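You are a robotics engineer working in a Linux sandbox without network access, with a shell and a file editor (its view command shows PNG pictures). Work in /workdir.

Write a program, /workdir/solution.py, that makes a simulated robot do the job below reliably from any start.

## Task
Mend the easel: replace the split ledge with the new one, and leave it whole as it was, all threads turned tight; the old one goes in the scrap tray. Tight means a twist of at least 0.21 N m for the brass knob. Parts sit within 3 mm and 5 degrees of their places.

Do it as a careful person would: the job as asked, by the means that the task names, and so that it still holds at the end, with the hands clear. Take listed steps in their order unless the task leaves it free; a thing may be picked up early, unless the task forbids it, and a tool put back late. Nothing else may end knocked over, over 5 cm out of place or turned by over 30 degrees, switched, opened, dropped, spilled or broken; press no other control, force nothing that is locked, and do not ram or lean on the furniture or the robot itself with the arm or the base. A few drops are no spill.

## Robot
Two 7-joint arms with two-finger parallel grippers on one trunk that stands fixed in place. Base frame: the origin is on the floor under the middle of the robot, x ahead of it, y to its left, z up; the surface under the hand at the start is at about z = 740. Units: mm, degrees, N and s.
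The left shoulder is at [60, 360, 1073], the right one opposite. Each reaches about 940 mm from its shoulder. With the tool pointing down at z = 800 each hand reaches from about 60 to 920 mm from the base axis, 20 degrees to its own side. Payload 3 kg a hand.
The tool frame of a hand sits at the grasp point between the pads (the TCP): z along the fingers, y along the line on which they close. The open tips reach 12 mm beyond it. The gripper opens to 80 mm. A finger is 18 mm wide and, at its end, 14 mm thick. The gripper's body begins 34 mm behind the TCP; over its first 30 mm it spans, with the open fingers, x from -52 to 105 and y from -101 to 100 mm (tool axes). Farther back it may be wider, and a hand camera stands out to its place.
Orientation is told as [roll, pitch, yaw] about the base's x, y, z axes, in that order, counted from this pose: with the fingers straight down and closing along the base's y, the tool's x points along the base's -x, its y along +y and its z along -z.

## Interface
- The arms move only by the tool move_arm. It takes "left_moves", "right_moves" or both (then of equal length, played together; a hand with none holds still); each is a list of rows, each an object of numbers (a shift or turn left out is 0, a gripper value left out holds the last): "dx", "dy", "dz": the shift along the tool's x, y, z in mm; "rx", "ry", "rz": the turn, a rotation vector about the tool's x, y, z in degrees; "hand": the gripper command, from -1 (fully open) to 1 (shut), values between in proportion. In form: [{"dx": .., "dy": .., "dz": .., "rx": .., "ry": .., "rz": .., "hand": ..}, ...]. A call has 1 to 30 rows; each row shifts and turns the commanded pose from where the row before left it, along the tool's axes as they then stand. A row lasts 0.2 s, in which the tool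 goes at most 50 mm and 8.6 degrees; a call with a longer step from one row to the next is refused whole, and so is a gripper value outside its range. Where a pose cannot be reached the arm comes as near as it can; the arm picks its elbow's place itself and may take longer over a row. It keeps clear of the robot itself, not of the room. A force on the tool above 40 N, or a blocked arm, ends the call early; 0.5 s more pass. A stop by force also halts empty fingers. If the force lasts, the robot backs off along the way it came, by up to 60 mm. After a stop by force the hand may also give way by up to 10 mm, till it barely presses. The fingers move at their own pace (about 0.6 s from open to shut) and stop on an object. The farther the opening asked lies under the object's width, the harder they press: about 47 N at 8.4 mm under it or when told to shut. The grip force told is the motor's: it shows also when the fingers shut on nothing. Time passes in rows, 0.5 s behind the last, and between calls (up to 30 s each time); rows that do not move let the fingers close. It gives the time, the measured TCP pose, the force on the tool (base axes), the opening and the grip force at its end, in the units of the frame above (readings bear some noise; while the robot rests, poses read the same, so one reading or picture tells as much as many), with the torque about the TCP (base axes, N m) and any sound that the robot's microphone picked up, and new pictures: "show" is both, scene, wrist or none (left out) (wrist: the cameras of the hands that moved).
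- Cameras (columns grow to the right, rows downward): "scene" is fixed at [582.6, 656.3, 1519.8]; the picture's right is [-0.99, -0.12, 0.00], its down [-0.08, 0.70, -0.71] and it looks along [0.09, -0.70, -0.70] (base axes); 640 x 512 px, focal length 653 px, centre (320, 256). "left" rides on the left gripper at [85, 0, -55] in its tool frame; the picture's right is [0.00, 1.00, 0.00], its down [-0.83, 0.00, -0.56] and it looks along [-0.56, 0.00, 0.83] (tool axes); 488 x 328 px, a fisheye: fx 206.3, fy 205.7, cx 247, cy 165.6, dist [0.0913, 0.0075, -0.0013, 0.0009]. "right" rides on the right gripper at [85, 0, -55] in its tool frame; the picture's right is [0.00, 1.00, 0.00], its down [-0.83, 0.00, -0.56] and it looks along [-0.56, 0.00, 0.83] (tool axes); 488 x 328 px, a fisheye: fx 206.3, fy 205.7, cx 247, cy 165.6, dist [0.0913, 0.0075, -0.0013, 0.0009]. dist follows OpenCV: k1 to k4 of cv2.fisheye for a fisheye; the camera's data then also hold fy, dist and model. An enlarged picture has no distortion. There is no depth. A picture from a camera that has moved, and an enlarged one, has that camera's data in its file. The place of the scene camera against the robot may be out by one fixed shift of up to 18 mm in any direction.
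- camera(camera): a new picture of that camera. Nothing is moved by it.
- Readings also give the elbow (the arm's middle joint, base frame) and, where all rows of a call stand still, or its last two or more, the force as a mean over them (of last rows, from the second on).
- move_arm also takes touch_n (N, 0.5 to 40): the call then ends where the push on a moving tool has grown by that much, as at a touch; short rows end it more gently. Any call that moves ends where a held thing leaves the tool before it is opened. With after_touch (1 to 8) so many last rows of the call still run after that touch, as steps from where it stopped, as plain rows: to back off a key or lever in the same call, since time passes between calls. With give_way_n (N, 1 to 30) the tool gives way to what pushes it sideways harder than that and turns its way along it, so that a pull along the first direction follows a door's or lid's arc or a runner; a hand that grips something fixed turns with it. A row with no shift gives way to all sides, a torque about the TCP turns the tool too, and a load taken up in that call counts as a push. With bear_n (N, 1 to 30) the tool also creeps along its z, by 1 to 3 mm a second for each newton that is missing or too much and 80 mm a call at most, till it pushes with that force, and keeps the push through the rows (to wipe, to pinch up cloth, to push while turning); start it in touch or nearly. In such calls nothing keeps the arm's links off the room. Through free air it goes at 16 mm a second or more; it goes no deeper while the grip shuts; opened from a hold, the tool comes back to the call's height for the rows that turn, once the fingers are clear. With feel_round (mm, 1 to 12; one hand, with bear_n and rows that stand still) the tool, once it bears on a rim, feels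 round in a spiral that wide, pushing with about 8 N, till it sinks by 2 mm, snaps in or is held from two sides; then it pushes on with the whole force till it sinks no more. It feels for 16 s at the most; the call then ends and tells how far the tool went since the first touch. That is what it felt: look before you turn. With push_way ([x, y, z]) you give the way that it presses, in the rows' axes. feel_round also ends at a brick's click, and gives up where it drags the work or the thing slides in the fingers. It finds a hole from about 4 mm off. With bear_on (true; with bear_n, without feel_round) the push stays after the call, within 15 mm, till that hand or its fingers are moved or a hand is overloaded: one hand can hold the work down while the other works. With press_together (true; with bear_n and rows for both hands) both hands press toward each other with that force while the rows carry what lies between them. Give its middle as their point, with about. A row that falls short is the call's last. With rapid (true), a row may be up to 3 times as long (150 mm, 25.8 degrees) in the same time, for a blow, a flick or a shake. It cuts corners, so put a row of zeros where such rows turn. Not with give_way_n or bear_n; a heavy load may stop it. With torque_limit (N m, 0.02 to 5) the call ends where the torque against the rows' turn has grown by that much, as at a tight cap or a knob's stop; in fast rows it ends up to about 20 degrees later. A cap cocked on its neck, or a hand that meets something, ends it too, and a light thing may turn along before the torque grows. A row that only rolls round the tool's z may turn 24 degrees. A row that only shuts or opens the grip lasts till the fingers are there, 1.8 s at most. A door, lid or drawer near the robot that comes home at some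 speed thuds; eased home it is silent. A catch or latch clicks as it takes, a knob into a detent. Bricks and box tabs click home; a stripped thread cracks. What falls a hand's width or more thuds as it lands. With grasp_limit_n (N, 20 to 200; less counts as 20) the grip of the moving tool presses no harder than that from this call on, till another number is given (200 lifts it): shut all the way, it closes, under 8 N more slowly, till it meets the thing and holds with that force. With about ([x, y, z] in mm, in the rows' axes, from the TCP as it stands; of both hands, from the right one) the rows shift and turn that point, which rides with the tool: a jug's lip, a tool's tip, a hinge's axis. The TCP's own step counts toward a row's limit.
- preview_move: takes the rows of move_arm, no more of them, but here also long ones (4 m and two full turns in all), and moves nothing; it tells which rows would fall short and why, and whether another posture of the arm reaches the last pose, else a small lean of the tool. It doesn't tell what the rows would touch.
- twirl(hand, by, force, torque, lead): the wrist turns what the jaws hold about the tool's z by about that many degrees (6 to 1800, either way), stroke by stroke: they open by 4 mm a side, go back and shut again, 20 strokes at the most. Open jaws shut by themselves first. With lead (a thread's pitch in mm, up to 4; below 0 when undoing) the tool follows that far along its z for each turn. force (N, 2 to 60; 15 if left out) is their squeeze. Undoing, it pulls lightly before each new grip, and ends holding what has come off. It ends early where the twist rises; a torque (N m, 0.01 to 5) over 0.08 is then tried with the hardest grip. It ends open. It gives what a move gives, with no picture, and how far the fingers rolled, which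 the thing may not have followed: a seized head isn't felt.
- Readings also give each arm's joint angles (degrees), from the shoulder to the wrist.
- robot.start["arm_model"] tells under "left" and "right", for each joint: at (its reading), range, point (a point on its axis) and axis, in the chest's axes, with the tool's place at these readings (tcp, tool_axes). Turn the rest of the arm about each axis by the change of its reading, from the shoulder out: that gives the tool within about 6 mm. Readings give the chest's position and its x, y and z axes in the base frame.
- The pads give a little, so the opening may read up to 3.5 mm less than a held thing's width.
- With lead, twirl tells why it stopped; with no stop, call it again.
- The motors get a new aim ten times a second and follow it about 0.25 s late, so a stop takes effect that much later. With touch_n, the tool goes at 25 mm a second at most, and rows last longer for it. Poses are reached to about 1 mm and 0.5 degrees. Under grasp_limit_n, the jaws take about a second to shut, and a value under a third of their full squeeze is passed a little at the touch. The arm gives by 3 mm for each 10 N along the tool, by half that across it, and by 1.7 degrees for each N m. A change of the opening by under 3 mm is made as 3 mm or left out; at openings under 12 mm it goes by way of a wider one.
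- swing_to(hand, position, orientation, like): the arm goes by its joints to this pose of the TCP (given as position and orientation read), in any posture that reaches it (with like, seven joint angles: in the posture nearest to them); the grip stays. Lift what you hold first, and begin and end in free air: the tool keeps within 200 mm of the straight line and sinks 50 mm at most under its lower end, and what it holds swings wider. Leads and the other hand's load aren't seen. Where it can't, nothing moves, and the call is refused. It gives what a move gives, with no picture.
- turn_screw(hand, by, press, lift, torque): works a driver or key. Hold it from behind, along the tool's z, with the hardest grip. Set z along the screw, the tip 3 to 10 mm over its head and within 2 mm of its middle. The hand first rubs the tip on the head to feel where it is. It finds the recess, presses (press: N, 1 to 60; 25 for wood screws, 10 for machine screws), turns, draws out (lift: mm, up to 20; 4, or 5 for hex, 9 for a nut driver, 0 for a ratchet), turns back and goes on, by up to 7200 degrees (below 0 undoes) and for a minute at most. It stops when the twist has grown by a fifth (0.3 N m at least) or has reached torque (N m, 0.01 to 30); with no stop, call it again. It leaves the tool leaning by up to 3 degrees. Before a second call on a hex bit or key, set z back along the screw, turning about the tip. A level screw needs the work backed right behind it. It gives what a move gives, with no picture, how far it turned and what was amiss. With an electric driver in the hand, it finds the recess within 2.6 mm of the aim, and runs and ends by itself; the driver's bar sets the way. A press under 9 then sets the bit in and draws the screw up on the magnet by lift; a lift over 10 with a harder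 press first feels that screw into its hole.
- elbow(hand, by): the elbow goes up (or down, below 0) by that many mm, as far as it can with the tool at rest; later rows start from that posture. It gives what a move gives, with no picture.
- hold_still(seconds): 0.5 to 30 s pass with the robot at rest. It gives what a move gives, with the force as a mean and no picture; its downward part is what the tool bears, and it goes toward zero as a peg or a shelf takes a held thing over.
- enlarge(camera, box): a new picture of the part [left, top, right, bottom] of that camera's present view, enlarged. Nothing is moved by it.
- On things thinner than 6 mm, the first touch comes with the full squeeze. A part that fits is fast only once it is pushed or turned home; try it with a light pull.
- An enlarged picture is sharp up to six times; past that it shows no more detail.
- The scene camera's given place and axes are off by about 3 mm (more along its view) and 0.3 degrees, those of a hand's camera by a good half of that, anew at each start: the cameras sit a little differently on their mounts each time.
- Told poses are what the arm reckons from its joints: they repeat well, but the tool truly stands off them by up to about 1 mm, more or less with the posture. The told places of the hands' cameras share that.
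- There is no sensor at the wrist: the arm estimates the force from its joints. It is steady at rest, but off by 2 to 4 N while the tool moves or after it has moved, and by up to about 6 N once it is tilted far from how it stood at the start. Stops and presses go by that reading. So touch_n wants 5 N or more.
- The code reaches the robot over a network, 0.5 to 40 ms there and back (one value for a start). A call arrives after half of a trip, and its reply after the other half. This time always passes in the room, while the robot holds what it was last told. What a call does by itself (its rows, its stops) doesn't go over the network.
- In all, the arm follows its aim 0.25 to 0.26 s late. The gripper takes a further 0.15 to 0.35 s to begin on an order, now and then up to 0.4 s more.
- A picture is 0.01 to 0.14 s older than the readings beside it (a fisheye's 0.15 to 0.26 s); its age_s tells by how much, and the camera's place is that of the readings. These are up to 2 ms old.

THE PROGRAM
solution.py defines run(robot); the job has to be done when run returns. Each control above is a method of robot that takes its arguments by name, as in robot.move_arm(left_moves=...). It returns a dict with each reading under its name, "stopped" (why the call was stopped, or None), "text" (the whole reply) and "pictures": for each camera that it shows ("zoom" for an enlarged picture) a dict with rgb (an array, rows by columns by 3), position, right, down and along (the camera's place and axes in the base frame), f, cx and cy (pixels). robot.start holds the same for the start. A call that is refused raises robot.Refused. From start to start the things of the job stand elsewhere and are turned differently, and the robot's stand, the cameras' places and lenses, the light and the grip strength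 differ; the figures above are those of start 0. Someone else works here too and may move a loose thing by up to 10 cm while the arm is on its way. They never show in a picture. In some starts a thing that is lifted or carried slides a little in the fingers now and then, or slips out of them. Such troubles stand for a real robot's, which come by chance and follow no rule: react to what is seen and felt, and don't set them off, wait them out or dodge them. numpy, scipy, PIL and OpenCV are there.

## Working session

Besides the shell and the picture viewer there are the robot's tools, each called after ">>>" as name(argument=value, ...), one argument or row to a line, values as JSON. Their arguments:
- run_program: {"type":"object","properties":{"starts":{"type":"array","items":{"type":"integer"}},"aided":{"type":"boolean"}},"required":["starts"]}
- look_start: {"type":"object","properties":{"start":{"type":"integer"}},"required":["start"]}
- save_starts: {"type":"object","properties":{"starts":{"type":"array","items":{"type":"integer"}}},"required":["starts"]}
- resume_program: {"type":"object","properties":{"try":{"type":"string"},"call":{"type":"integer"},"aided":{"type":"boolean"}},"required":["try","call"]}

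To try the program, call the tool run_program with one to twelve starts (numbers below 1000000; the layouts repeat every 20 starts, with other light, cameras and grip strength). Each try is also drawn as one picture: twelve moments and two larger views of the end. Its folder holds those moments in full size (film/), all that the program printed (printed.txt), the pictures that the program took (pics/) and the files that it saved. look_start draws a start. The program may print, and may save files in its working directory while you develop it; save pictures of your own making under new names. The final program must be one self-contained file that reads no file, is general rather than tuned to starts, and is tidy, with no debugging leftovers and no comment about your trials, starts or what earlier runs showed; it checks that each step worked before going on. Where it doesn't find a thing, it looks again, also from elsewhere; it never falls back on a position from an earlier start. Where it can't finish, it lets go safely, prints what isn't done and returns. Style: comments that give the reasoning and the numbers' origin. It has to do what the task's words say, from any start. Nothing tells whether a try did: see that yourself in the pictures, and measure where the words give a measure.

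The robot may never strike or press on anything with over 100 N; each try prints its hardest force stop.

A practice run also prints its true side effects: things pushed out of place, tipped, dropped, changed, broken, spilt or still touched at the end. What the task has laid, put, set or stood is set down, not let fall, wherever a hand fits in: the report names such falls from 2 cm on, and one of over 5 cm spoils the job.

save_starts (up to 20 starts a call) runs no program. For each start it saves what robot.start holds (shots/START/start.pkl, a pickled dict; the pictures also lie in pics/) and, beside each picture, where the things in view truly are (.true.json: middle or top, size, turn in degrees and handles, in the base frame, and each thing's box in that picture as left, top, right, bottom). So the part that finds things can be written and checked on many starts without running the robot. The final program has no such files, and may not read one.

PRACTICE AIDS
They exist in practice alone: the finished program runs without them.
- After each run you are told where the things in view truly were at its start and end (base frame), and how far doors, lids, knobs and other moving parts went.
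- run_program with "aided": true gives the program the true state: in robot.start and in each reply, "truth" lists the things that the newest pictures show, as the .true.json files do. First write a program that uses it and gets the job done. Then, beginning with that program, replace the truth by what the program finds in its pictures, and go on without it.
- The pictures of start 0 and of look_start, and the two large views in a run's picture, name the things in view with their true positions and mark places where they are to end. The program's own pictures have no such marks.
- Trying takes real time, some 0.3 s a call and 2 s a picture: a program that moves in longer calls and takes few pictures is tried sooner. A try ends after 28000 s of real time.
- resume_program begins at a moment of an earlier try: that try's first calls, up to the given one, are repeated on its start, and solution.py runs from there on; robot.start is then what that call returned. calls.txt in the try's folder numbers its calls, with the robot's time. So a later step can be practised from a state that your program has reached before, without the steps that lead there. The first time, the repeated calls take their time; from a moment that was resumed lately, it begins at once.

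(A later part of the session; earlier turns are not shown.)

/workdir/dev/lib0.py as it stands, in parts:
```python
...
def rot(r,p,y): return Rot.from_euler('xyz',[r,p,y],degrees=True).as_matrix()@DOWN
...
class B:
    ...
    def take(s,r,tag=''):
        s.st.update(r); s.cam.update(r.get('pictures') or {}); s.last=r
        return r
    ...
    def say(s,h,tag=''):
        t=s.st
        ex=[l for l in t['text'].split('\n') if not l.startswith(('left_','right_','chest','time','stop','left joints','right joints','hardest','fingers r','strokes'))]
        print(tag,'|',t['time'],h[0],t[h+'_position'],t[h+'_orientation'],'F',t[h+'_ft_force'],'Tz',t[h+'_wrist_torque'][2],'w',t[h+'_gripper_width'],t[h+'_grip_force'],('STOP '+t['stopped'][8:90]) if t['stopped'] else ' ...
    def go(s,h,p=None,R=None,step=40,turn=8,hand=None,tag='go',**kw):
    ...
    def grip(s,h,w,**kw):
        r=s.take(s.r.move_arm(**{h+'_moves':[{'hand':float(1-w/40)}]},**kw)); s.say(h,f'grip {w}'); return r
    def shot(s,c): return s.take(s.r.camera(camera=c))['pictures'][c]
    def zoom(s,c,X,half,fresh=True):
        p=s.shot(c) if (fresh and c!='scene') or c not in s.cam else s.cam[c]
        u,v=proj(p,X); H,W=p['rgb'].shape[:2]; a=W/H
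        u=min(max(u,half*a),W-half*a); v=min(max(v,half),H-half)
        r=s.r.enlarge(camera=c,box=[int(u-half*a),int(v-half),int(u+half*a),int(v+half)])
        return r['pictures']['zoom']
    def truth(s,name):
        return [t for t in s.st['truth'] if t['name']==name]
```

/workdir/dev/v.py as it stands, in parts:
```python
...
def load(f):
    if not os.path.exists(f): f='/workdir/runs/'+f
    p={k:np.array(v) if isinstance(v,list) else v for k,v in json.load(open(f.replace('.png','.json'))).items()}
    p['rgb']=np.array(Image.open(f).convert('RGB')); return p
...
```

```bash
cd /workdir; cat src/30_vision.py; cat dev/v.py; cat dev/lib0.py; cat dev/t4.py
```

```text
# ---------------------------------------------------------------------------
# Vision: a shape is found by laying its outline over the edges in pictures.
# ---------------------------------------------------------------------------


class View:
    """One picture with its camera, and the shapes that may stand in its way."""

    def __init__(self, picture, blockers=(), correction=np.eye(4)):
        self.frame = np.eye(4)
        axes = np.column_stack([picture[k] for k in ("right", "down", "along")])
        self.frame[:3, :3] = Rotation.from_matrix(axes).as_matrix()
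        self.frame[:3, 3] = picture["position"]
        self.frame = correction @ self.frame
        self.focal = np.array([picture["f"], picture.get("fy", picture["f"])])
        self.centre = np.array([picture["cx"], picture["cy"]])
        self.dist = picture["dist"] if picture.get("model") == "fisheye" else None
        self.rgb = np.asarray(picture["rgb"])
        self.size = np.array(self.rgb.shape[1::-1])
        self.blockers = list(blockers)
        self._edges = {}

    @property
    def eye(self):
        return self.frame[:3, 3]

    def project(self, points):
        """Pixel places, with pixel i reaching from i to i + 1."""
        local = (np.asarray(points, float) - self.eye) @ self.frame[:3, :3]
        if self.dist is None:
            return self.centre + self.focal * local[..., :2] / np.maximum(local[..., 2:], 1e-3)
        radius = np.maximum(norm(local[..., :2]), 1e-9)
        angle = np.minimum(np.arctan2(radius, local[..., 2]), 1.7)
        bent = angle * (1 + sum(k * angle ** (2 * i + 2) for i, k in enumerate(self.dist)))
        return self.centre + self.focal * local[..., :2] * (bent / radius)[..., None]

    def scale(self, point):
        """Pixels to the mm at that point."""
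        return self.focal[0] / norm(np.asarray(point) - self.eye)

    def shows(self, uv, border=3):
        return ((uv > border) & (uv < self.size - border)).all(-1)

    def free(self, points):
        seen = self.shows(self.project(points))
        for shape, T, margin in self.blockers:
            back = inv(T)
            seen &= ~shape.hides(apply(back, points), apply(back, self.eye), margin)
        return seen

    @staticmethod
    def sample(image, uv):
        flat = (uv.reshape(-1, 2) - 0.5).astype(np.float32)
        count = len(flat)
        flat = np.pad(flat, ((0, -count % 1024), (0, 0))).reshape(-1, 1024, 2)
        values = cv2.remap(image, flat, None, cv2.INTER_LINEAR, borderMode=cv2.BORDER_CONSTANT)
        return values.reshape(flat.size // 2, -1)[:count].reshape(*uv.shape[:-1], -1)

    def edges(self, blur):
        """The colour gradient's tensor (xx, xy, yy), in units of the picture's grain."""
        blur = round(max(blur, 1.0) * 2) / 2
        if blur not in self._edges:
            # Logarithms make an edge as strong in the shade as in the light. Differences of
            # colour count double: they tell materials apart, and shadows hardly have any.
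            r, g, b = cv2.split(np.log(cv2.GaussianBlur(self.rgb.astype(np.float32), (0, 0), blur) + 20))
            channels = cv2.merge([(r + g + b) / 3, 1.4 * (r - g), 1.4 * (g - b)])
            dx = cv2.Sobel(channels, cv2.CV_32F, 1, 0)
            dy = cv2.Sobel(channels, cv2.CV_32F, 0, 1)
            tensor = cv2.merge([(dx * dx).sum(2), (dx * dy).sum(2), (dy * dy).sum(2)])
            self._edges[blur] = tensor / max(np.median(tensor[..., 0] + tensor[..., 2]), 1e-6)
        return self._edges[blur]

    def across(self, uv, normal, blur):
        """Strength of the edge at uv across the normal, and that of a line crossing it."""
        xx, xy, yy = np.moveaxis(self.sample(self.edges(blur), uv), -1, 0)
        nx, ny = normal[..., 0], normal[..., 1]
        square = np.maximum(xx * nx * nx + 2 * xy * nx * ny + yy * ny * ny, 0)
        return np.sqrt(square), np.sqrt(np.maximum(xx + yy - square, 0))

    def normals(self, points, tangents):
        uv = self.project(points)
        along = self.project(points + 0.3 * tangents) - uv
        along /= np.maximum(norm(along), 1e-9)[..., None]
        return uv, along[..., ::-1] * (-1, 1)

    def outline(self, model, T, blocked=True):
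        """Visible edge points of the model (shapes with their poses in it), in the base frame."""
        placed = [(shape, T @ offset) for shape, offset in model]
        points, tangents = [], []
        for shape, at in placed:
            P, D = shape.outline(apply(inv(at), self.eye))
            P, D = apply(at, P), D @ at[:3, :3].T
            # An edge that runs almost toward the camera has no direction in the picture.
            sight = P - self.eye
            seen = np.abs((sight * D).sum(1)) < 0.97 * norm(sight)
            if blocked:
                seen &= self.free(P)
            for other, there in placed:
                if there is not at:
                    seen &= ~other.hides(apply(inv(there), P), apply(inv(there), self.eye), -0.05)
            points.append(P[seen])
            tangents.append(D[seen])
        return np.vstack(points), np.vstack(tangents)


def alone(shape):
    return [(shape, np.eye(4))]


def edge_marks(view, points, tangents, reach):
    """For each outline point, where the likeliest edge within reach (mm) crosses its normal."""
    uv, normal = view.normals(points, tangents)
    pixels = np.maximum(reach * view.focal[0] / norm(points - view.eye), 2.0)
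    steps = np.linspace(-1, 1, 21)
    line = uv[:, None] + (pixels[:, None] * steps)[..., None] * normal[:, None]
    strength, crossing = view.across(line, normal[:, None], min(np.median(pixels) / 5, 2.0))
    peak = (strength[:, 1:-1] >= strength[:, :-2]) & (strength[:, 1:-1] > strength[:, 2:])
    clean = np.maximum(strength - 2 * crossing, 0)[:, 1:-1] * peak
    best = np.argmax(np.sqrt(clean) * np.exp(-steps[1:-1] ** 2), axis=1)
    row = np.arange(len(points))
    before, top, after = (strength[row, best + k] for k in range(3))
    fraction = np.clip(0.5 * (before - after) / np.minimum(before - 2 * top + after, -1e-6), -0.5, 0.5)
    offset = pixels * (steps[best + 1] + fraction * (steps[1] - steps[0]))
    weight = np.clip((clean[row, best] - 1.5) / 5, 0, 1)
    return uv + offset[:, None] * normal, normal, weight


def refine(model, T, views, freedom, reaches=(3.0, 2.0, 1.3, 0.9, 0.9)):
    """Least-squares fit of the model's pose to the edges near its outline.

    freedom: 6 x n, the allowed motions (shift, turn) about the model's origin, in base axes.
    Returns the pose and the share of the outline that lies on an edge.
    """
    share = 0.0
    for reach in reaches:
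        rows, errors, weights = [], [], []
        for view in views:
            points, tangents = view.outline(model, T)
            if len(points) == 0:
                continue
            marks, normal, weight = edge_marks(view, points, tangents, reach)
            uv = view.project(points)
            scale = view.focal[0] / norm(points - view.eye)
            slope = np.column_stack([((view.project(points + 0.1 * axis) - uv) * normal).sum(1) / 0.1
                                     for axis in np.eye(3)]) / scale[:, None]
            rows.append(np.hstack([slope, np.radians(np.cross(points - T[:3, 3], slope))]) @ freedom)
            errors.append(((marks - uv) * normal).sum(1) / scale)
            weights.append(weight)
        if sum(map(len, errors)) < 12:
            return T, 0.0
        A, error, weight = np.vstack(rows), np.concatenate(errors), np.concatenate(weights)
        step = np.zeros(A.shape[1])
        for width in reach * np.array([1.0, 0.6, 0.4, 0.3, 0.3]):
            w = weight / (1 + ((error - A @ step) / width) ** 2) ** 2
            step = np.linalg.solve(A.T @ (A * w[:, None]) + 0.3 * np.eye(len(step)), A.T @ (w * error))
        motion = freedom @ step
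        T = pose(T[:3, 3] + motion[:3], turn=motion[3:]) @ shifted(T, -T[:3, 3])
        share = float(np.mean(weight * (np.abs(error - A @ step) < 0.6 * reach)))
    return T, share


FREE = np.eye(6)
UPRIGHT = FREE[:, [0, 1, 2, 5]]
SLIDING = FREE[:, [0, 1, 5]]


def search(model, start, views, reach, turns, cell=2.0, keep=5):
    """The best few poses of the model within reach (mm) of the start, at any of the turns.

    Each picture is mapped onto level planes at the heights of the model's level edges. Sliding
    the model over the table then only slides its edges in those maps, which is quick to try.
    """
    bins = 16
    corners = np.vstack([apply(start @ offset, shape.points) for shape, offset in model])
    slide = int(np.ceil(reach / cell))
    half = slide + int(norm(corners[:, :2] - start[:2, 3]).max() / cell) + 2
    ticks = cell * np.arange(-half, half + 1)
    grid = np.stack(np.meshgrid(start[0, 3] + ticks, start[1, 3] + ticks, [0.0], indexing="ij"), -1)[:, :, 0]
    maps = {}

    def edge_map(view, level):
        if (view, level) not in maps:
            plane = grid + (0, 0, level * cell)
            uv = view.project(plane)
            du, dv = view.project(plane + (1, 0, 0)) - uv, view.project(plane + (0, 1, 0)) - uv
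            xx, xy, yy = np.moveaxis(view.sample(view.edges(0.4 * cell * view.scale(start[:3, 3])), uv), -1, 0)
            layers = []
            for angle in np.arange(bins) * np.pi / bins:
                tx, ty = np.moveaxis((np.cos(angle) * du + np.sin(angle) * dv).astype(np.float32), -1, 0)
                along = np.maximum((xx * tx * tx + 2 * xy * tx * ty + yy * ty * ty) / (tx * tx + ty * ty + 1e-9), 0)
                clean = np.sqrt(np.maximum(xx + yy - along, 0)) - 3 * np.sqrt(along)
                layers.append(cv2.GaussianBlur(np.sqrt(np.clip((clean - 1.5) / 10, 0, 1)), (0, 0), 0.7))
            # Clutter has edges every way; only what stands out from that counts.
            maps[view, level] = np.array(layers) - np.mean(layers, axis=0)
        return maps[view, level]

    poses = [pose(start[:3, 3], turn) @ shifted(start, -start[:3, 3]) for turn in turns]
    scores = np.zeros((len(poses), 2 * slide + 1, 2 * slide + 1), np.float32)
    for score, T in zip(scores, poses):
        count = 0
        for view in views:
            points, tangents = view.outline(model, T, blocked=False)
            level = np.flatnonzero(np.abs(tangents[:, 2]) < 0.5)
            for k in level[::max(1, len(level) // 200)]:
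                i, j = np.round((points[k, :2] - start[:2, 3]) / cell).astype(int) + half - slide
                way = round(np.arctan2(tangents[k, 1], tangents[k, 0]) * bins / np.pi) % bins
                score += edge_map(view, round(points[k, 2] / cell))[way, i:i + len(score), j:j + len(score)]
                count += 1
        score /= max(count, 1)
    found = []
    for _ in range(keep):
        k, i, j = np.unravel_index(np.argmax(scores), scores.shape)
        found.append(shifted(poses[k], (cell * (i - slide), cell * (j - slide), 0)))
        near = np.abs(wrap(np.array(turns) - turns[k])) < 12
        scores[near, max(i - 2, 0):i + 3, max(j - 2, 0):j + 3] = -1
    return found


import json,glob,sys,os
from PIL import Image
for f in sorted(glob.glob('/workdir/src/[0-3]*.py')): exec(compile(open(f).read(),f,'exec'))
np.set_printoptions(precision=2,suppress=True,linewidth=170)
def load(f):
    if not os.path.exists(f): f='/workdir/runs/'+f
    p={k:np.array(v) if isinstance(v,list) else v for k,v in json.load(open(f.replace('.png','.json'))).items()}
    p['rgb']=np.array(Image.open(f).convert('RGB')); return p
def draw(view,items,k=2,crop=None):
    im=cv2.resize(view.rgb,None,fx=k,fy=k,interpolation=cv2.INTER_CUBIC)
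    allp=[]
    for (model,T),col in zip(items,[(0,255,0),(0,255,255),(255,0,255),(255,255,0)]*4):
        P,D=view.outline(model,T)
        for u,v in view.project(P)*k: cv2.circle(im,(int((u-.5)*8),int((v-.5)*8)),6,col,-1,cv2.LINE_AA,3); allp.append((u,v))
    if crop and allp:
        a=np.maximum(np.min(allp,0)-crop,0).astype(int);b=(np.max(allp,0)+crop).astype(int); im=im[a[1]:b[1],a[0]:b[0]]
    return im
def sheet(ims,cols=3,f='/workdir/dev/m.png'):
    rows=[ims[i:i+cols] for i in range(0,len(ims),cols)]
    W=max(sum(i.shape[1] for i in r) for r in rows);H=sum(max(i.shape[0] for i in r) for r in rows)
    o=np.zeros((H,W,3),np.uint8);y=0
    for r in rows:
        x=0
        for i in r: o[y:y+i.shape[0],x:x+i.shape[1]]=i;x+=i.shape[1]
        y+=max(i.shape[0] for i in r)
    Image.fromarray(o).save(f); print(o.shape)
def show(T): return f"{T[:3,3]} {turn_of(T)}"
def truth(k):
    d={}
    for c in ['scene','left','right']:
        for o in json.load(open(f'/workdir/shots/{k}/pics/000_{c}.true.json'))['things']: d[o['name']]=o
    return d
import numpy as np, cv2, pickle, time
from scipy.spatial.transform import Rotation as Rot
np.set_printoptions(precision=2, suppress=True, linewidth=160)
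DOWN = np.diag([-1.,1,-1])
def rot(r,p,y): return Rot.from_euler('xyz',[r,p,y],degrees=True).as_matrix()@DOWN
def proj(p, X):
    d=np.array(X,float)-p['position']
    x,y,z=d@p['right'],d@p['down'],d@p['along']
    if p.get('model')=='fisheye':
        r=np.hypot(x,y); t=np.arctan2(r,z); k=p['dist']
        td=t*(1+k[0]*t**2+k[1]*t**4+k[2]*t**6+k[3]*t**8)
        return p['cx']+p['f']*td*x/r, p['cy']+p['fy']*td*y/r
    return p['cx']+p['f']*x/z, p['cy']+p['f']*y/z
class B:
    def __init__(s,robot):
        s.r=robot; s.st=dict(robot.start); s.cam={}
        s.cam.update(robot.start.get('pictures') or {})
    def take(s,r,tag=''):
        s.st.update(r); s.cam.update(r.get('pictures') or {}); s.last=r
        return r
    def pose(s,h): return np.array(s.st[h+'_position']), rot(*s.st[h+'_orientation'])
    def say(s,h,tag=''):
        t=s.st
        ex=[l for l in t['text'].split('\n') if not l.startswith(('left_','right_','chest','time','stop','left joints','right joints','hardest','fingers r','strokes'))]
        print(tag,'|',t['time'],h[0],t[h+'_position'],t[h+'_orientation'],'F',t[h+'_ft_force'],'Tz',t[h+'_wrist_torque'][2],'w',t[h+'_gripper_width'],t[h+'_grip_force'],('STOP '+t['stopped'][8:90]) if t['stopped'] else '',ex or '')
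    def go(s,h,p=None,R=None,step=40,turn=8,hand=None,tag='go',**kw):
        p0,R0=s.pose(h)
        p=p0 if p is None else np.array(p,float); R=R0 if R is None else R
        rv=Rot.from_matrix(R0.T@R).as_rotvec(degrees=True)
        n=max(1,int(np.ceil(max(np.linalg.norm(p-p0)/step,np.linalg.norm(rv)/turn))))
        rows=[];Rc=R0
        for i in range(n):
            d=Rc.T@(p-p0)/n
            row=dict(dx=d[0],dy=d[1],dz=d[2],rx=rv[0]/n,ry=rv[1]/n,rz=rv[2]/n)
            if hand is not None: row['hand']=hand
            rows.append({k:float(v) for k,v in row.items()}); Rc=Rc@Rot.from_rotvec(rv/n,degrees=True).as_matrix()
        for i in range(0,n,30):
            r=s.take(s.r.move_arm(**{h+'_moves':rows[i:i+30]},**kw))
            if r['stopped']: break
        (r['stopped'] or kw or tag!='go') and s.say(h,tag+' '+str(p)); return r
    def grip(s,h,w,**kw):
        r=s.take(s.r.move_arm(**{h+'_moves':[{'hand':float(1-w/40)}]},**kw)); s.say(h,f'grip {w}'); return r
    def shot(s,c): return s.take(s.r.camera(camera=c))['pictures'][c]
    def zoom(s,c,X,half,fresh=True):
        p=s.shot(c) if (fresh and c!='scene') or c not in s.cam else s.cam[c]
        u,v=proj(p,X); H,W=p['rgb'].shape[:2]; a=W/H
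        u=min(max(u,half*a),W-half*a); v=min(max(v,half),H-half)
        r=s.r.enlarge(camera=c,box=[int(u-half*a),int(v-half),int(u+half*a),int(v+half)])
        return r['pictures']['zoom']
    def truth(s,name):
        return [t for t in s.st['truth'] if t['name']==name]
from v import *
import time
EAS=[(FOOT,np.eye(4)),(RODS,np.eye(4)),(LEDGE,pose([0,0,36])),(CANVAS,pose([-19.5,0,50])),(HOLDER,pose([0,0,140])),(CROWN,pose([0,0,172])),(KNOB,pose([0,55,184])),(KNOB,pose([0,-55,184]))]
for k in range(20):
    t=truth(k); E=np.array(t['crown bar']['centre'][:2]); t0=time.time()
    vs=[View(load(f'/workdir/shots/{k}/pics/000_{c}.png')) for c in ('left','right')]
    c=search(EAS,pose([600,10,749]),vs,220,np.arange(-30,31,5),cell=3)
    r=[refine(EAS,T,vs,SLIDING,(6,4,3)) for T in c]; i=np.argmax([q for T,q in r]); T=r[i][0]
    t1=time.time()
    n=t['new ledge']; N=pose(n['centre'],n['yaw']+90)@pose([11,0,-11])
    c=search(alone(LEDGE),pose([E[0],E[1]+200,749]),vs[:1],200,np.arange(0,360,5),cell=2.5)
    r2=[refine(alone(LEDGE),T,vs[:1],SLIDING,(5,4,3)) for T in c]; i2=np.argmax([q for T,q in r2]); T2=r2[i2][0]
    print(k,i,T[:2,3]-E,round(yaw_of(T),1),np.array([q for _,q in r]),round(t1-t0,1),'| ledge',i2,T2[:2,3]-N[:2,3],round(wrap(yaw_of(T2)-yaw_of(N))),np.array([q for _,q in r2]),round(time.time()-t1,1))
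```

View /workdir/start0/pics/000_scene.png

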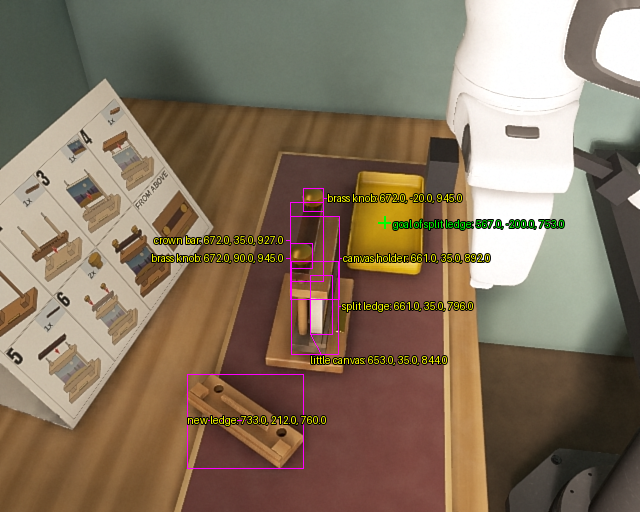

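View /workdir/start0/pics/000_left.png

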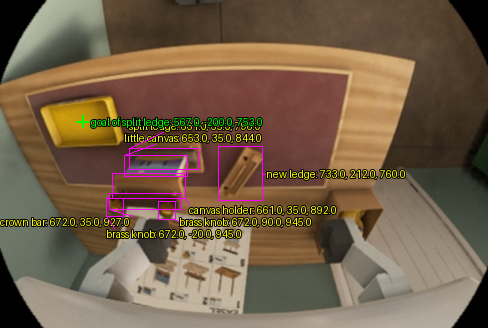

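```bash
cd /workdir; cat dev/e3.py dev/e5.py dev/e6.py dev/fk.py dev/m.py; cat shots/0/pics/000_scene.true.json | python3 -c "
import json,sys
for t in json.load(sys.stdin)['things']: print(t)"; ls runs/008_start8 runs/008_start8/pics runs/004_start1/pics runs/003_start1/pics
```

```text
def run(robot):
    b=B(robot); T0=time.time()
    c=np.array(b.truth('crown bar')[0]['centre']); E=np.array([c[0],c[1],0.])
    S={'left':1,'right':-1}
    Y={'left':rot(0,0,-90),'right':rot(0,0,90)}
    def tr(*ns):
        b.shot('scene'); print('   truth',round(time.time()-T0),[(t['name'],t['centre'],t['yaw'],t['tilt']) for n in ns for t in b.truth(n)])
    def away(h):
        p,R=b.pose(h); b.go(h,[p[0],p[1],max(p[2],1040)]); b.go(h,[450,S[h]*380,1080],Y[h])
    def roll(a): 
        n=int(np.ceil(abs(a)/23.5)); return [{'rz':a/n}]*n
    def mv(h,rows,tag,**kw):
        r=b.take(robot.move_arm(**{h+'_moves':rows},**kw)); b.say(h,tag); return r
    def q7room(h):
        q=b.st[h+'_joint angles'][6]
        return (q+209,119-q) if h=='left' else (119-q,q+209)   # +rz, -rz
    away('right'); away('left')
    for h in ('left','right'):
        k=E+[0,55*S[h],0]
        b.go(h,k+[0,0,1020],Y[h],hand=0.0)
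        b.go(h,k+[0,0,952],Y[h])
        up,dn=q7room(h)
        mv(h,roll(up-14),'wind')
        for i in range(6):
            mv(h,[{'hand':1-22/40}]+roll(-300)+[{'hand':1-38/40}]+[{'dz':-.83}]+roll(300),'stroke')
            if i in(0,5): tr('brass knob','easel foot')
        for i in range(4):
            r=b.take(robot.twirl(hand=h,by=-1800,force=30,lead=-1.0)); b.say(h,f"twirl {r['fingers rolled']} {r['strokes']}")
            if r['stopped']: break
        p,R=b.pose(h); b.go(h,p+[0,0,40],step=15)
        tr('brass knob','easel foot')
        up,dn=q7room(h); yaw=b.st[h+'_orientation'][2]
        q=b.st[h+'_joint angles'][6]; mv(h,roll((q+60)*S[h]),'unwind')
        P=E+([-150,330,0] if h=='left' else [-180,-80,0])
        b.go(h,P+[0,0,1000],Y[h]); b.go(h,P+[0,0,780]); b.go(h,P+[0,0,760],touch_n=6)
        b.grip(h,50); b.go(h,P+[0,0,850]); b.zoom(h,P+[0,0,760],40); tr('brass knob'); away(h)
    h='right'
    def look(h,X,half=80):
        b.zoom(h,X,half)
    for name,off,z,w,P,zb in (('crown bar',0,931,24,[70,-330],921),('canvas holder',-11,899,48,[40,-175],882)):
        g=E+[off,0,z]
        b.go(h,E+[off,0,1020],Y[h],hand=1-(w+24)/40); look(h,E+[0,0,920])
        b.go(h,g+[0,0,25]); b.go(h,g,touch_n=10); b.grip(h,w-9); look(h,g,110)
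        b.go(h,E+[off,0,z+(955-zb)],step=12); look(h,E+[0,0,950],110); b.zoom('scene',E+[0,0,930],60); tr(name,'easel foot')
        P=E+P+[0] if False else E+np.array(P+[0])
        b.go(h,P+[0,0,1000]); b.go(h,P+[0,0,749+z-zb+12]); b.go(h,P+[0,0,749+z-zb-8],touch_n=6)
        b.grip(h,w+24); b.go(h,P+[0,0,860]); look(h,P+[0,0,760]); tr(name); b.go(h,P+[0,0,1020])
    away(h); h='left'
    g=E+[-19,0,880]
    b.go(h,E+[-19,0,1020],Y[h],hand=0.0); look(h,E+[0,0,900])
    b.go(h,g+[0,0,70]); b.go(h,g,touch_n=10); b.grip(h,8); look(h,g,110); b.zoom('scene',E+[0,0,900],90)
    b.go(h,g+[0,0,160],step=15); look(h,g+[0,0,120],110); tr('little canvas','easel foot')
    P=E+[-160,60,0]
    b.go(h,P+[0,0,1040]); b.go(h,P+[0,0,842]); b.go(h,P+[0,0,822],touch_n=6); b.grip(h,45); b.go(h,P+[0,0,930]); look(h,P+[0,0,820]); tr('little canvas'); away(h)
    b.zoom('scene',E+[0,0,800],55); b.zoom('scene',E+[0,0,900],50); b.zoom('scene',E+[0,55,930],22)
    h='right'
    b.go(h,E+[-21,0,1020],Y[h],hand=1-50/40); look(h,E+[0,0,860])
def run(robot):
    b=B(robot); T0=time.time()
    E=np.array([672,36,0.])
    Y={'left':rot(0,0,-90),'right':rot(0,0,90)}
    def tr(*ns):
        b.shot('scene'); print('   truth',[(t['name'],t['centre'],t['yaw'],t['tilt']) for n in ns for t in b.truth(n)])
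    def look(h,X,half=80): b.zoom(h,X,half)
    RX=lambda a: Rot.from_euler('x',a,degrees=True).as_matrix()
    b.go('right',E+[-100,-230,930],Y['right'])
    h='left'
    for name,off,z,w,P,zb in (('crown bar',0,932,24,[-175,190],921),('canvas holder',-11,899,48,[-90,350],882)):
        g=E+[off,0,z]
        b.go(h,E+[off,0,1000],Y[h],hand=1-(w+24)/40); look(h,E+[0,0,920])
        b.go(h,g+[0,0,25]); b.go(h,g,touch_n=10); b.grip(h,w-9); look(h,g,110)
        b.go(h,E+[off,0,z+(955-zb)],step=12,tag='lift'); look(h,E+[0,0,950],110); b.zoom('scene',E+[0,0,930],60); tr(name,'easel foot')
        if name=='canvas holder':
            b.go(h,E+[-100,60,1080]); b.go(h,E+[-100,20,1080],RX(-65)@Y[h])
            b.go('right',E+[-100,-215,980],RX(60)@Y['right']); look('right',E+[-100,20,1080],50)
            p,R=b.pose(h); b.go(h,p,R@Rot.from_euler('z',-70,degrees=True).as_matrix()); look('right',E+[-100,20,1080],50)
            b.go('right',E+[-100,-230,930],Y['right']); b.go(h,E+[-100,100,1080],Y[h])
        P=E+np.array(P+[0])
        b.go(h,P+[0,0,1000]); b.go(h,P+[0,0,749+z-zb+12]); b.go(h,P+[0,0,749+z-zb-8],touch_n=6)
        b.grip(h,w+24); b.go(h,P+[0,0,860]); look(h,P+[0,0,760]); tr(name); b.go(h,P+[0,0,1000])
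    g=E+[-19,0,882]
    b.go(h,E+[-19,0,1000],Y[h],hand=0.0); look(h,E+[0,0,900])
    b.go(h,g+[0,0,50]); b.go(h,g,touch_n=10); b.grip(h,8); look(h,g,110); b.zoom('scene',E+[0,0,900],90)
    b.go(h,g+[0,0,20],step=8,tag='lift'); look(h,g+[0,0,-20],110); tr('little canvas','easel foot')
    P=E+[-160,30,0]
    b.go(h,P+[0,0,902]); b.go(h,P+[0,0,842]); b.go(h,P+[0,0,822],touch_n=6); b.grip(h,45); b.go(h,P+[0,0,930]); look(h,P+[0,0,820]); tr('little canvas')
    b.go(h,P+[0,0,1000]); b.go(h,E+[-20,0,1000]); look(h,E+[0,0,860]); look(h,E+[0,0,800],45)
    b.go(h,E+[-20,0,1000]); b.go(h,E+[-20,250,1000])
    b.zoom('scene',E+[0,0,800],55); b.zoom('scene',E+[0,0,900],50)
    h='right'
    b.go(h,E+[-100,-150,1000]); b.go(h,E+[-21,0,1000],Y[h],hand=1-50/40); look(h,E+[0,0,860])
    b.go(h,E+[-21,0,812],touch_n=6); b.zoom('scene',E+[0,0,850],100); look(h,E+[0,0,800],110); tr('easel foot','split ledge')
def run(robot):
    b=B(robot); T0=time.time()
    E=np.array([672,36,0.])
    Y={'left':rot(0,0,-90),'right':rot(0,0,90)}
    def tr(*ns):
        b.shot('scene'); print('   truth',[(t['name'],t['centre'],t['yaw'],t['tilt']) for n in ns for t in b.truth(n)])
    def look(h,X,half=80): b.zoom(h,X,half)
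    h='right'
    def mv(rows,tag,**kw):
        r=b.take(robot.move_arm(**{h+'_moves':rows},**kw)); b.say(h,tag); return r
    mv([{'dz':-45}]*2,'up90')
    b.take(robot.hold_still(seconds=1)); b.say(h,'still')
    mv([{}],'zero'); mv([{'dx':45}]*3,'x135'); mv([{}],'zero'); mv([{}]*3,'zero'); mv([{'dx':-45}]*3+[{}]*2,'back'); mv([{}],'zero')
    for i in range(4): mv([{'dy':.3},{}],'y.3')
    for i in range(2): mv([{'dy':-.6},{}],'y-.6')
    b.go(h,E+[-21,-8,960],Y[h],hand=1-46/40); b.go(h,E+[-21,-8,960],Y[h],tag='again')
    b.go(h,E+[-21,-8,809],touch_n=6); b.zoom('scene',E+[0,0,880],80); look(h,E+[0,0,800],110); tr('easel foot','split ledge')
    if b.pose(h)[0][2]<814:
        b.go(h,E+[-21,-8,812],tag='up'); b.grip(h,19); look(h,E+[0,0,800],110); b.zoom('scene',E+[0,0,800],55)
        p,R=b.pose(h)
        b.go(h,p+[0,0,60],step=10,tag='lift'); tr('easel foot','split ledge'); b.zoom('scene',E+[0,0,860],55)
        b.go(h,p+[0,0,170],step=10,tag='lift'); tr('easel foot','split ledge'); look(h,p+[0,0,160],110); b.zoom('scene',E+[0,0,950],55)
import pickle,numpy as np
from scipy.spatial.transform import Rotation as Rot
np.set_printoptions(precision=0,suppress=True,linewidth=150)
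def fk(m,q):
    R=np.eye(3);t=np.zeros(3);pts=[]
    for i in range(7):
        p=np.array(m['point'][i]);a=np.array(m['axis'][i]);a=a/np.linalg.norm(a)
        pts.append(R@p+t)
        r=Rot.from_rotvec(a*np.radians(q[i]-m['at'][i])).as_matrix()
        t=R@(p-r@p)+t;R=R@r
    pts.append(R@np.array(m['tcp'])+t)
    return np.array(pts)+[0,0,1073],R@np.array(m['tool_axes']).T
if __name__=='__main__':
    m=pickle.load(open('shots/1/start.pkl','rb'))['arm_model']['right']
    for q in ([-2.0,-34.1,18.6,138.9,10.7,74.3,-27.3],[0.4,-24.4,9.9,144.1,5.1,60.0,-83.2],[-7.5,-7.3,16.3,128.1,2.9,58.8,-83.0],[-15.9,-30.4,16.8,142.6,9.5,67.0,-79.2],[-9.4,-28.3,9.5,145.9,5.2,62.2,-93.4],[-9.7,-8.9,17.7,129.6,3.0,58.5,-83.5],[-5.5,-40.2,12.2,143.0,8.3,76.7,1.8]):
        P,R=fk(m,q);print(P[3],P[4],P[6],P[7])
import sys,glob
from PIL import Image, ImageDraw
# usage: m.py cols pattern...
cols=int(sys.argv[1]); fs=[]
for p in sys.argv[2:]: fs+=sorted(glob.glob(p))
ims=[Image.open(f).convert('RGB') for f in fs]
W=max(i.width for i in ims); H=max(i.height for i in ims)
im=Image.new('RGB',(W*min(cols,len(ims)),H*((len(ims)+cols-1)//cols)))
for i,(f,p) in enumerate(zip(fs,ims)):
    ImageDraw.Draw(p).text((4,4),f.split('/')[-1],fill='cyan'); im.paste(p,((i%cols)*W,(i//cols)*H))
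im.save('dev/m.png'); print(im.size,len(fs))
{'name': 'new ledge', 'centre': [733.0, 212.0, 760.0], 'size': [160.0, 48.0, 22.0], 'yaw': 150.0, 'tilt': 0, 'foot_top_z': [749.0, 771.0], 'box': [187, 374, 303, 468]}
{'name': 'little canvas', 'centre': [653.0, 35.0, 844.0], 'size': [120.0, 16.0, 90.0], 'yaw': -90.0, 'tilt': 0, 'foot_top_z': [799.0, 889.0], 'box': [310, 275, 332, 334]}
{'name': 'canvas holder', 'centre': [661.0, 35.0, 892.0], 'size': [144.0, 48.0, 21.0], 'yaw': -90.0, 'tilt': 0, 'foot_top_z': [882.0, 903.0], 'box': [290, 216, 339, 299]}
{'name': 'crown bar', 'centre': [672.0, 35.0, 927.0], 'size': [144.0, 24.0, 12.0], 'yaw': -90.0, 'tilt': 0, 'foot_top_z': [921.0, 933.0], 'box': [290, 202, 323, 281]}
{'name': 'brass knob', 'centre': [672.0, 90.0, 945.0], 'size': [28.0, 28.0, 25.0], 'yaw': -90.0, 'tilt': 0, 'foot_top_z': [933.0, 958.0], 'box': [290, 243, 312, 268]}
{'name': 'brass knob', 'centre': [672.0, -20.0, 945.0], 'size': [28.0, 28.0, 25.0], 'yaw': -90.0, 'tilt': 0, 'foot_top_z': [933.0, 958.0], 'box': [303, 188, 323, 211]}
{'name': 'split ledge', 'centre': [661.0, 35.0, 796.0], 'size': [160.0, 48.0, 22.0], 'yaw': -90.0, 'tilt': 0, 'foot_top_z': [785.0, 807.0], 'box': [291, 261, 338, 354]}
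{'name': 'easel scrap', 'top': [567.0, -200.0, 753.0], 'size': [224.0, 114.0], 'yaw': -90.0}
runs/003_start1/pics:
000_left.json
000_left.png
000_right.json
000_right.png
000_scene.json
000_scene.png
003_left.json
003_left.png
004_zoom.json
004_zoom.png
005_zoom.json
005_zoom.png
009_left.json
009_left.png
010_zoom.json
010_zoom.png
011_zoom.json
011_zoom.png
014_zoom.json
014_zoom.png
015_left.json
015_left.png
016_zoom.json
016_zoom.png

runs/004_start1/pics:
017_scene.json
017_scene.png
020_scene.json
020_scene.png
021_zoom.json
021_zoom.png
023_zoom.json
023_zoom.png
024_left.json
024_left.png
025_zoom.json
025_zoom.png
026_scene.json
026_scene.png

runs/008_start8:
calls.txt
film
film.png
pics
printed.txt
solution.py

runs/008_start8/pics:
074_left.json
074_left.png
075_zoom.json
075_zoom.png
079_left.json
079_left.png
080_zoom.json
080_zoom.png
082_left.json
082_left.png
083_zoom.json
083_zoom.png
084_scene.json
084_scene.png
085_zoom.json
085_zoom.png
086_scene.json
086_scene.png
092_left.json
092_left.png
093_zoom.json
093_zoom.png
094_scene.json
094_scene.png
097_left.json
097_left.png
098_zoom.json
098_zoom.png
102_left.json
102_left.png
103_zoom.json
103_zoom.png
105_left.json
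105_left.png
106_zoom.json
106_zoom.png
107_zoom.json
107_zoom.png
108_scene.json
108_scene.png
112_right.json
112_right.png
113_zoom.json
113_zoom.png
115_right.json
115_right.png
116_zoom.json
116_zoom.png
125_left.json
125_left.png
126_zoom.json
126_zoom.png
127_scene.json
127_scene.png
130_left.json
130_left.png
131_zoom.json
131_zoom.png
135_left.json
135_left.png
136_zoom.json
136_zoom.png
137_zoom.json
137_zoom.png
139_left.json
139_left.png
140_zoom.json
140_zoom.png
141_scene.json
141_scene.png
147_left.json
147_left.png
148_zoom.json
148_zoom.png
149_scene.json
149_scene.png
152_left.json
152_left.png
153_zoom.json
153_zoom.png
154_left.json
154_left.png
155_zoom.json
155_zoom.png
158_zoom.json
158_zoom.png
159_zoom.json
159_zoom.png
162_right.json
162_right.png
163_zoom.json
163_zoom.png
165_zoom.json
165_zoom.png
166_right.json
166_right.png
167_zoom.json
167_zoom.png
168_scene.json
168_scene.png
```

```bash
cd /workdir; P=runs/008_start8/pics; python3 dev/m.py 4 $P/075_zoom.png $P/080_zoom.png $P/083_zoom.png $P/093_zoom.png $P/098_zoom.png $P/103_zoom.png $P/106_zoom.png $P/126_zoom.png $P/136_zoom.png $P/140_zoom.png $P/153_zoom.png $P/155_zoom.png
```

```text
(1952, 1464) 12
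```

View /workdir/dev/m.png

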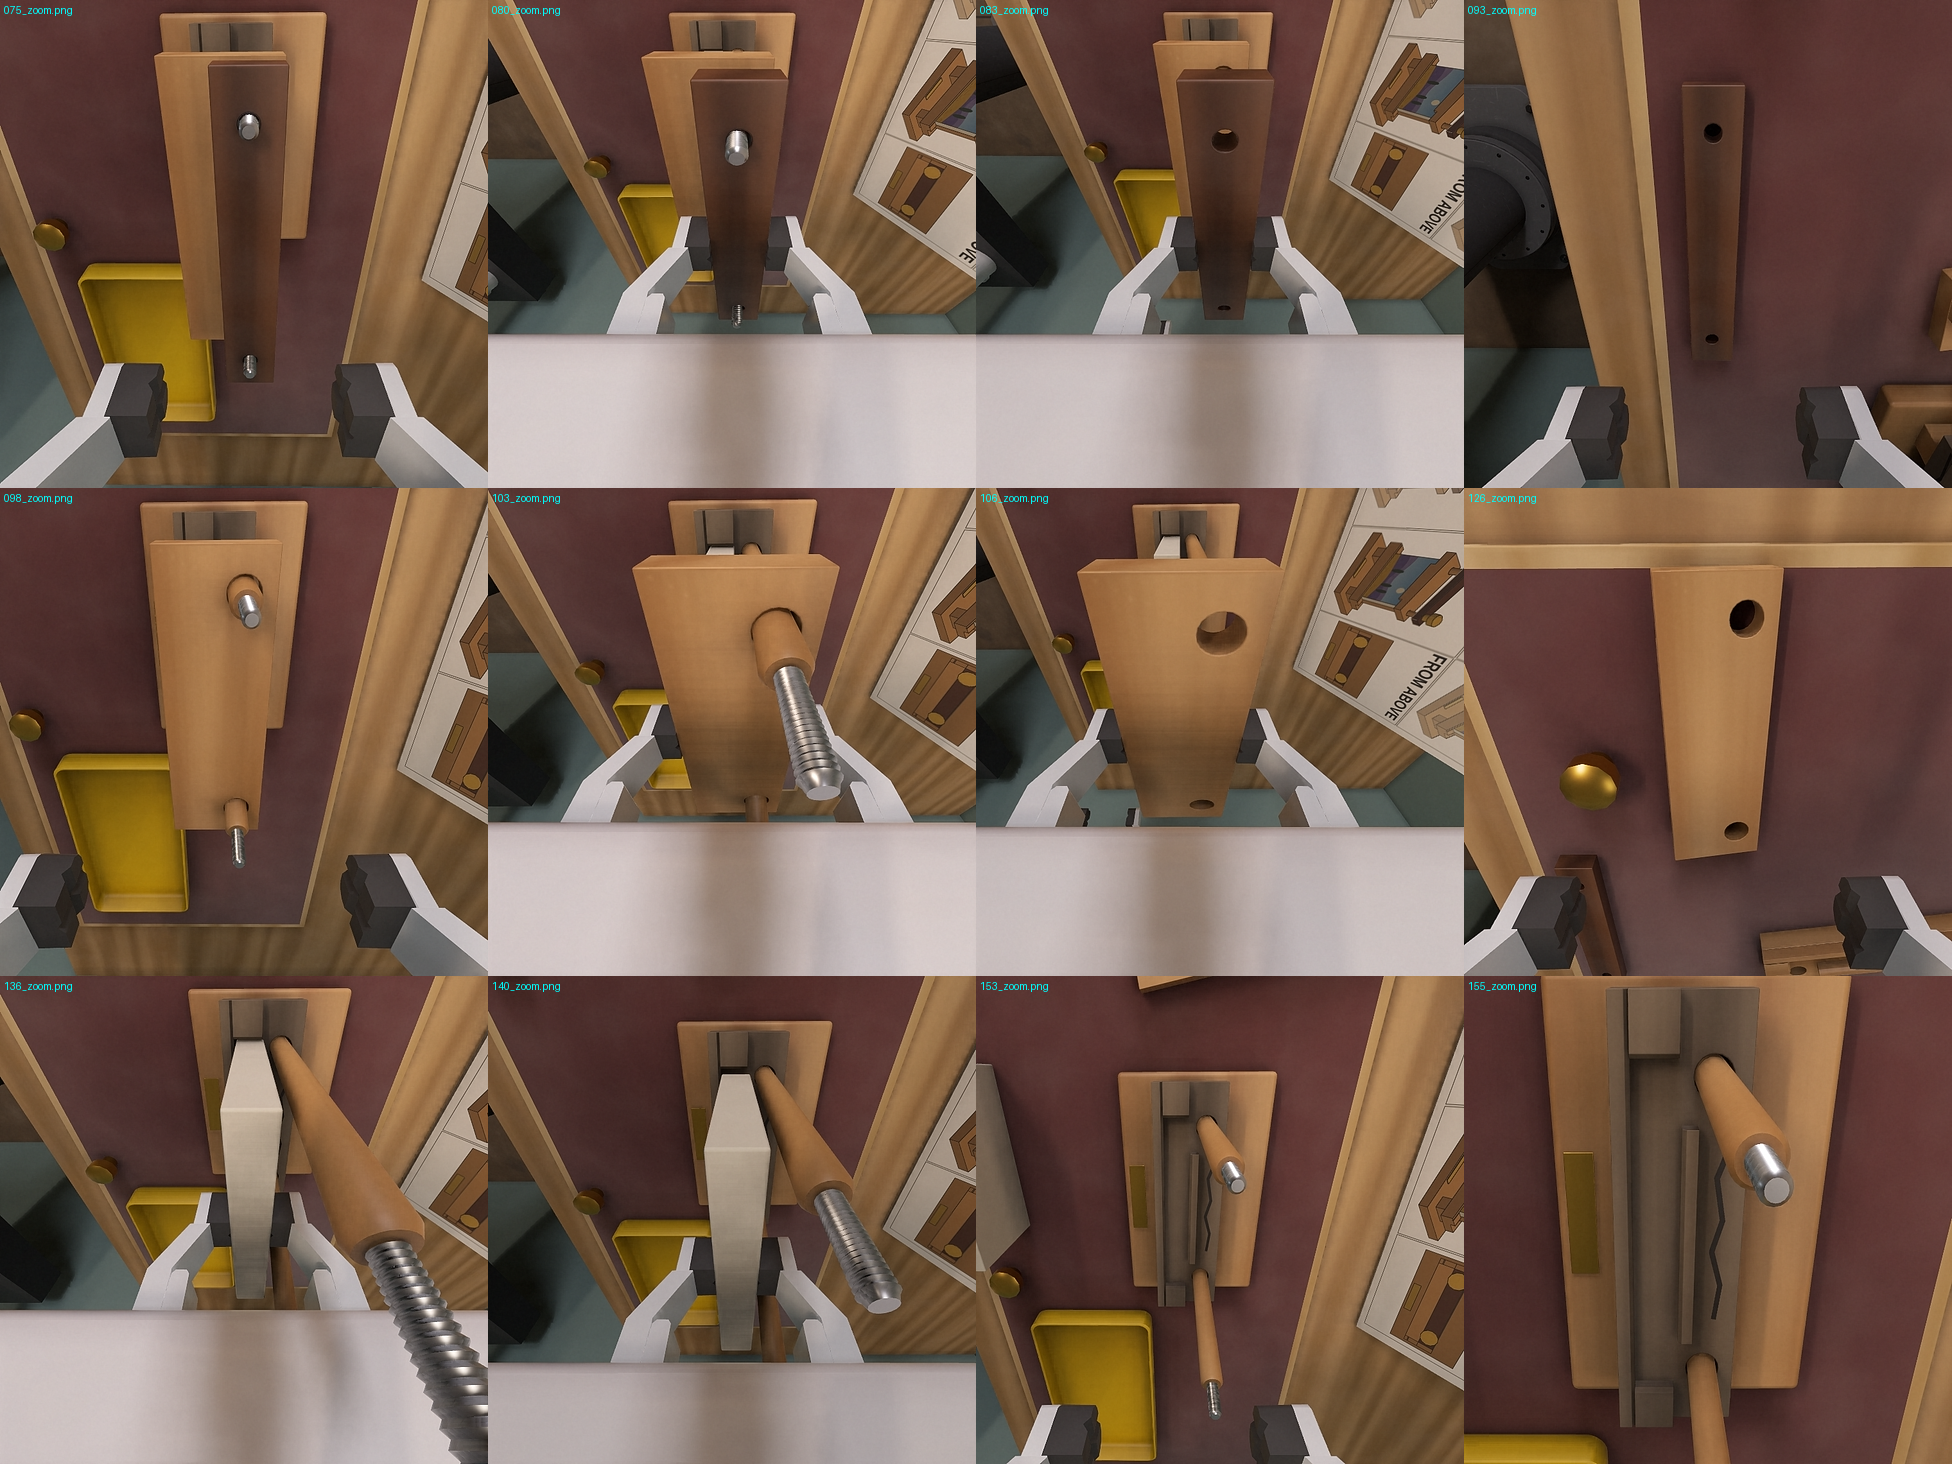

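```bash
cd /workdir; cat > dev/e7.py <<'EOF'
def run(robot):
    b=B(robot); T0=time.time()
    E=np.array([672,36,0.])
    Y={'left':rot(0,0,-90),'right':rot(0,0,90)}
    def tr(*ns):
        b.shot('scene'); print('   truth',[(t['centre'],t['yaw'],t['tilt']) for n in ns for t in b.truth(n)])
    def look(h,X,half=80): b.zoom(h,X,half)
    def mv(rows,tag,**kw):
        r=b.take(robot.move_arm(**{h+'_moves':rows},**kw)); b.say(h,tag); return r
    b.go('right',E+[-100,-230,930],Y['right'])
    h='left'
    P=E+[-150,330,0]
    b.go(h,P+[0,0,850],Y[h],hand=1-50/40); look(h,P+[0,0,760],40)
    b.go(h,P+[0,0,768]); b.grip(h,18); look(h,P+[0,0,760],40)
    b.go(h,P+[0,0,1000]); k=E+[0,55,0]; b.go(h,k+[0,0,985]); look(h,k+[0,0,960],45)
    b.go(h,k+[0,0,955],touch_n=6); look(h,k+[0,0,950],45); tr('brass knob')
    q=b.st[h+'_joint angles'][6]; print('q7',q)
    mv([{'rz':-20}]*4,'back',bear_n=6); tr('brass knob')
    for i in range(3):
        mv([{'rz':20}]*4,'fwd',bear_n=6,torque_limit=0.3); tr('brass knob')
    for i in range(3):
        r=b.take(robot.twirl(hand=h,by=1800,force=15,lead=1.0,torque=0.3)); b.say(h,f"twirl {r['fingers rolled']} {r['strokes']}"); print(r['stopped'])
        tr('brass knob','easel foot')
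        if r['stopped']: break
    print(r['text'])
EOF
cat dev/lib0.py dev/e7.py > solution.py; tail -5 runs/005_start8/calls.txt
```

```text
125 260.1 s enlarge
126 260.2 s enlarge
127 262.5 s move_arm
128 262.5 s camera
129 262.6 s enlarge
```

>>> resume_program(
  try="005_start8",
  call=53,
  aided=true,
)

```text
start 8: the program ran to its end; ended at 397 s after 30 calls; force stops 0; side effects: none; picture: runs/010_start8/film.png
truly, at the start (base frame, mm): new ledge middle [703.0, 201.0, 760.0], turned -170.0 degrees; little canvas middle [653.0, 35.0, 844.0], turned -90.0 degrees; canvas holder middle [661.0, 35.0, 892.0], turned -90.0 degrees; crown bar middle [672.0, 35.0, 927.0], turned -90.0 degrees; brass knob middle [672.0, 90.0, 945.0], turned -90.0 degrees; brass knob middle [672.0, -20.0, 945.0], turned -90.0 degrees; split ledge middle [661.0, 35.0, 796.0], turned -90.0 degrees; easel scrap top [567.0, -200.0, 753.0], turned -90.0 degrees
truly, at the end (base frame, mm): new ledge middle [703.0, 201.0, 760.0], turned -170.0 degrees; little canvas middle [653.0, 36.0, 844.0], turned -90.0 degrees; canvas holder middle [661.0, 36.0, 892.0], turned -90.0 degrees; crown bar middle [672.0, 36.0, 927.0], turned -90.0 degrees; brass knob middle [672.0, 91.0, 945.0], turned 41.0 degrees; brass knob middle [492.0, -45.0, 761.0], turned -115.0 degrees; split ledge middle [661.0, 36.0, 796.0], turned -90.0 degrees; easel scrap top [567.0, -200.0, 753.0], turned -90.0 degrees; scrap tray middle [567.0, -200.0, 763.0], turned -90.0 degrees; easel foot middle [667.0, 36.0, 845.0], turned -90.0 degrees; repair job board middle [627.0, 35.0, 744.0], turned -90.0 degrees; leaflet middle [945.0, 100.0, 873.0], turned -90.0 degrees
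c 
   truth [([672.0, 91.0, 951.0], 60.0, 0), ([492.0, -45.0, 761.0], -115.0, 0)]
q7 -61.9
back | 218.9 l [672.1, 90.4, 955.9] [0.0, 0.0, -10.8] F [1.5, -1.2, 3.2] Tz -0.54 w 26.6 41.8  
   truth [([672.0, 91.0, 951.0], 63.0, 0), ([492.0, -45.0, 761.0], -115.0, 0)]
fwd | 220.4 l [671.6, 90.1, 955.7] [0.0, -0.2, -90.0] F [-1.7, -1.9, 4.9] Tz -0.06 w 26.6 41.3  
   truth [([672.0, 91.0, 951.0], -16.0, 0), ([492.0, -45.0, 761.0], -115.0, 0)]
fwd | 221.9 l [671.3, 90.3, 955.5] [0.0, -0.2, -169.8] F [-4.8, -0.2, 5.4] Tz -0.01 w 26.6 41.0  
   truth [([672.0, 91.0, 951.0], -96.0, 0), ([492.0, -45.0, 761.0], -115.0, 0)]
fwd | 223.5 l [671.6, 90.8, 955.3] [0.0, -0.1, 110.3] F [-2.2, 1.3, 4.1] Tz -0.02 w 26.6 41.2  
   truth [([672.0, 91.0, 951.0], -176.0, 0), ([492.0, -45.0, 761.0], -115.0, 0)]
twirl 890.0 6 | 285.8 l [671.5, 90.8, 952.4] [-0.6, -0.3, 120.0] F [-0.9, 0.2, 0.6] Tz -0.07 w 42.2 0.0  
None
   truth [([672.0, 91.0, 948.0], 13.0, 0), ([492.0, -45.0, 761.0], -115.0, 0), ([667.0, 36.0, 845.0], -90.0, 0)]
twirl 900.0 6 | 348.7 l [670.8, 91.4, 950.4] [-1.0, 0.1, 119.5] F [-0.7, -0.1, 0.8] Tz -0.12 w 42.2 0.0  
None
   truth [([671.0, 91.0, 946.0], -167.0, 0), ([492.0, -45.0, 761.0], -115.0, 0), ([667.0, 36.0, 845.0], -90.0, 0)]
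twirl 312.0 5 | 397.4 l [671.5, 90.7, 950.8] [0.3, 1.0, -134.7] F [-1.7, 0.1, 0.5] Tz -0.1 w 42.9 0.1 STOP t at the wrist rose to the torque asked for 
the twist at the wrist rose to the torque asked for
   truth [([672.0, 91.0, 945.0], 41.0, 0), ([492.0, -45.0, 761.0], -115.0, 0), ([667.0, 36.0, 845.0], -90.0, 0)]
time: 397.4
left_position: [671.5, 90.7, 950.8]
left_orientation: [0.3, 1.0, -134.7]
left_ft_force: [-1.7, 0.1, 0.5]
left_mean force: [-1.72, 0.04, 0.45]
left_wrist_torque: [0.03, 0.03, -0.1]
left_gripper_width: 42.9
left_grip_force: 0.1
left_joint angles: [1.7, 30.0, 25.8, 98.1, -16.4, 55.0, -100.9]
left_elbow: [281.0, 318.0, 1310.0]
right_position: [571.0, -193.6, 930.3]
right_orientation: [0.0, 0.1, 89.7]
right_ft_force: [-0.8, 0.3, -0.2]
right_mean force: [-0.69, 0.36, -0.14]
right_wrist_torque: [-0.09, 0.02, -0.03]
right_gripper_width: 49.7
right_grip_force: 0.0
right_joint angles: [-6.9, 10.5, 25.0, 129.0, -6.8, 41.7, -66.8]
right_elbow: [194.9, -341.1, 1370.0]
chest position: [0.3, -0.0, 1073.0]
chest axes: [[1.0, 0.0, 0.0], [0.0, 1.0, 0.0], [0.0, 0.0, 1.0]]
hardest press of base, trunk or arm so far: 35 N
stops so far: 1
fingers rolled: 312.0
strokes: 5
stopped: the twist at the wrist rose to the torque asked for
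```

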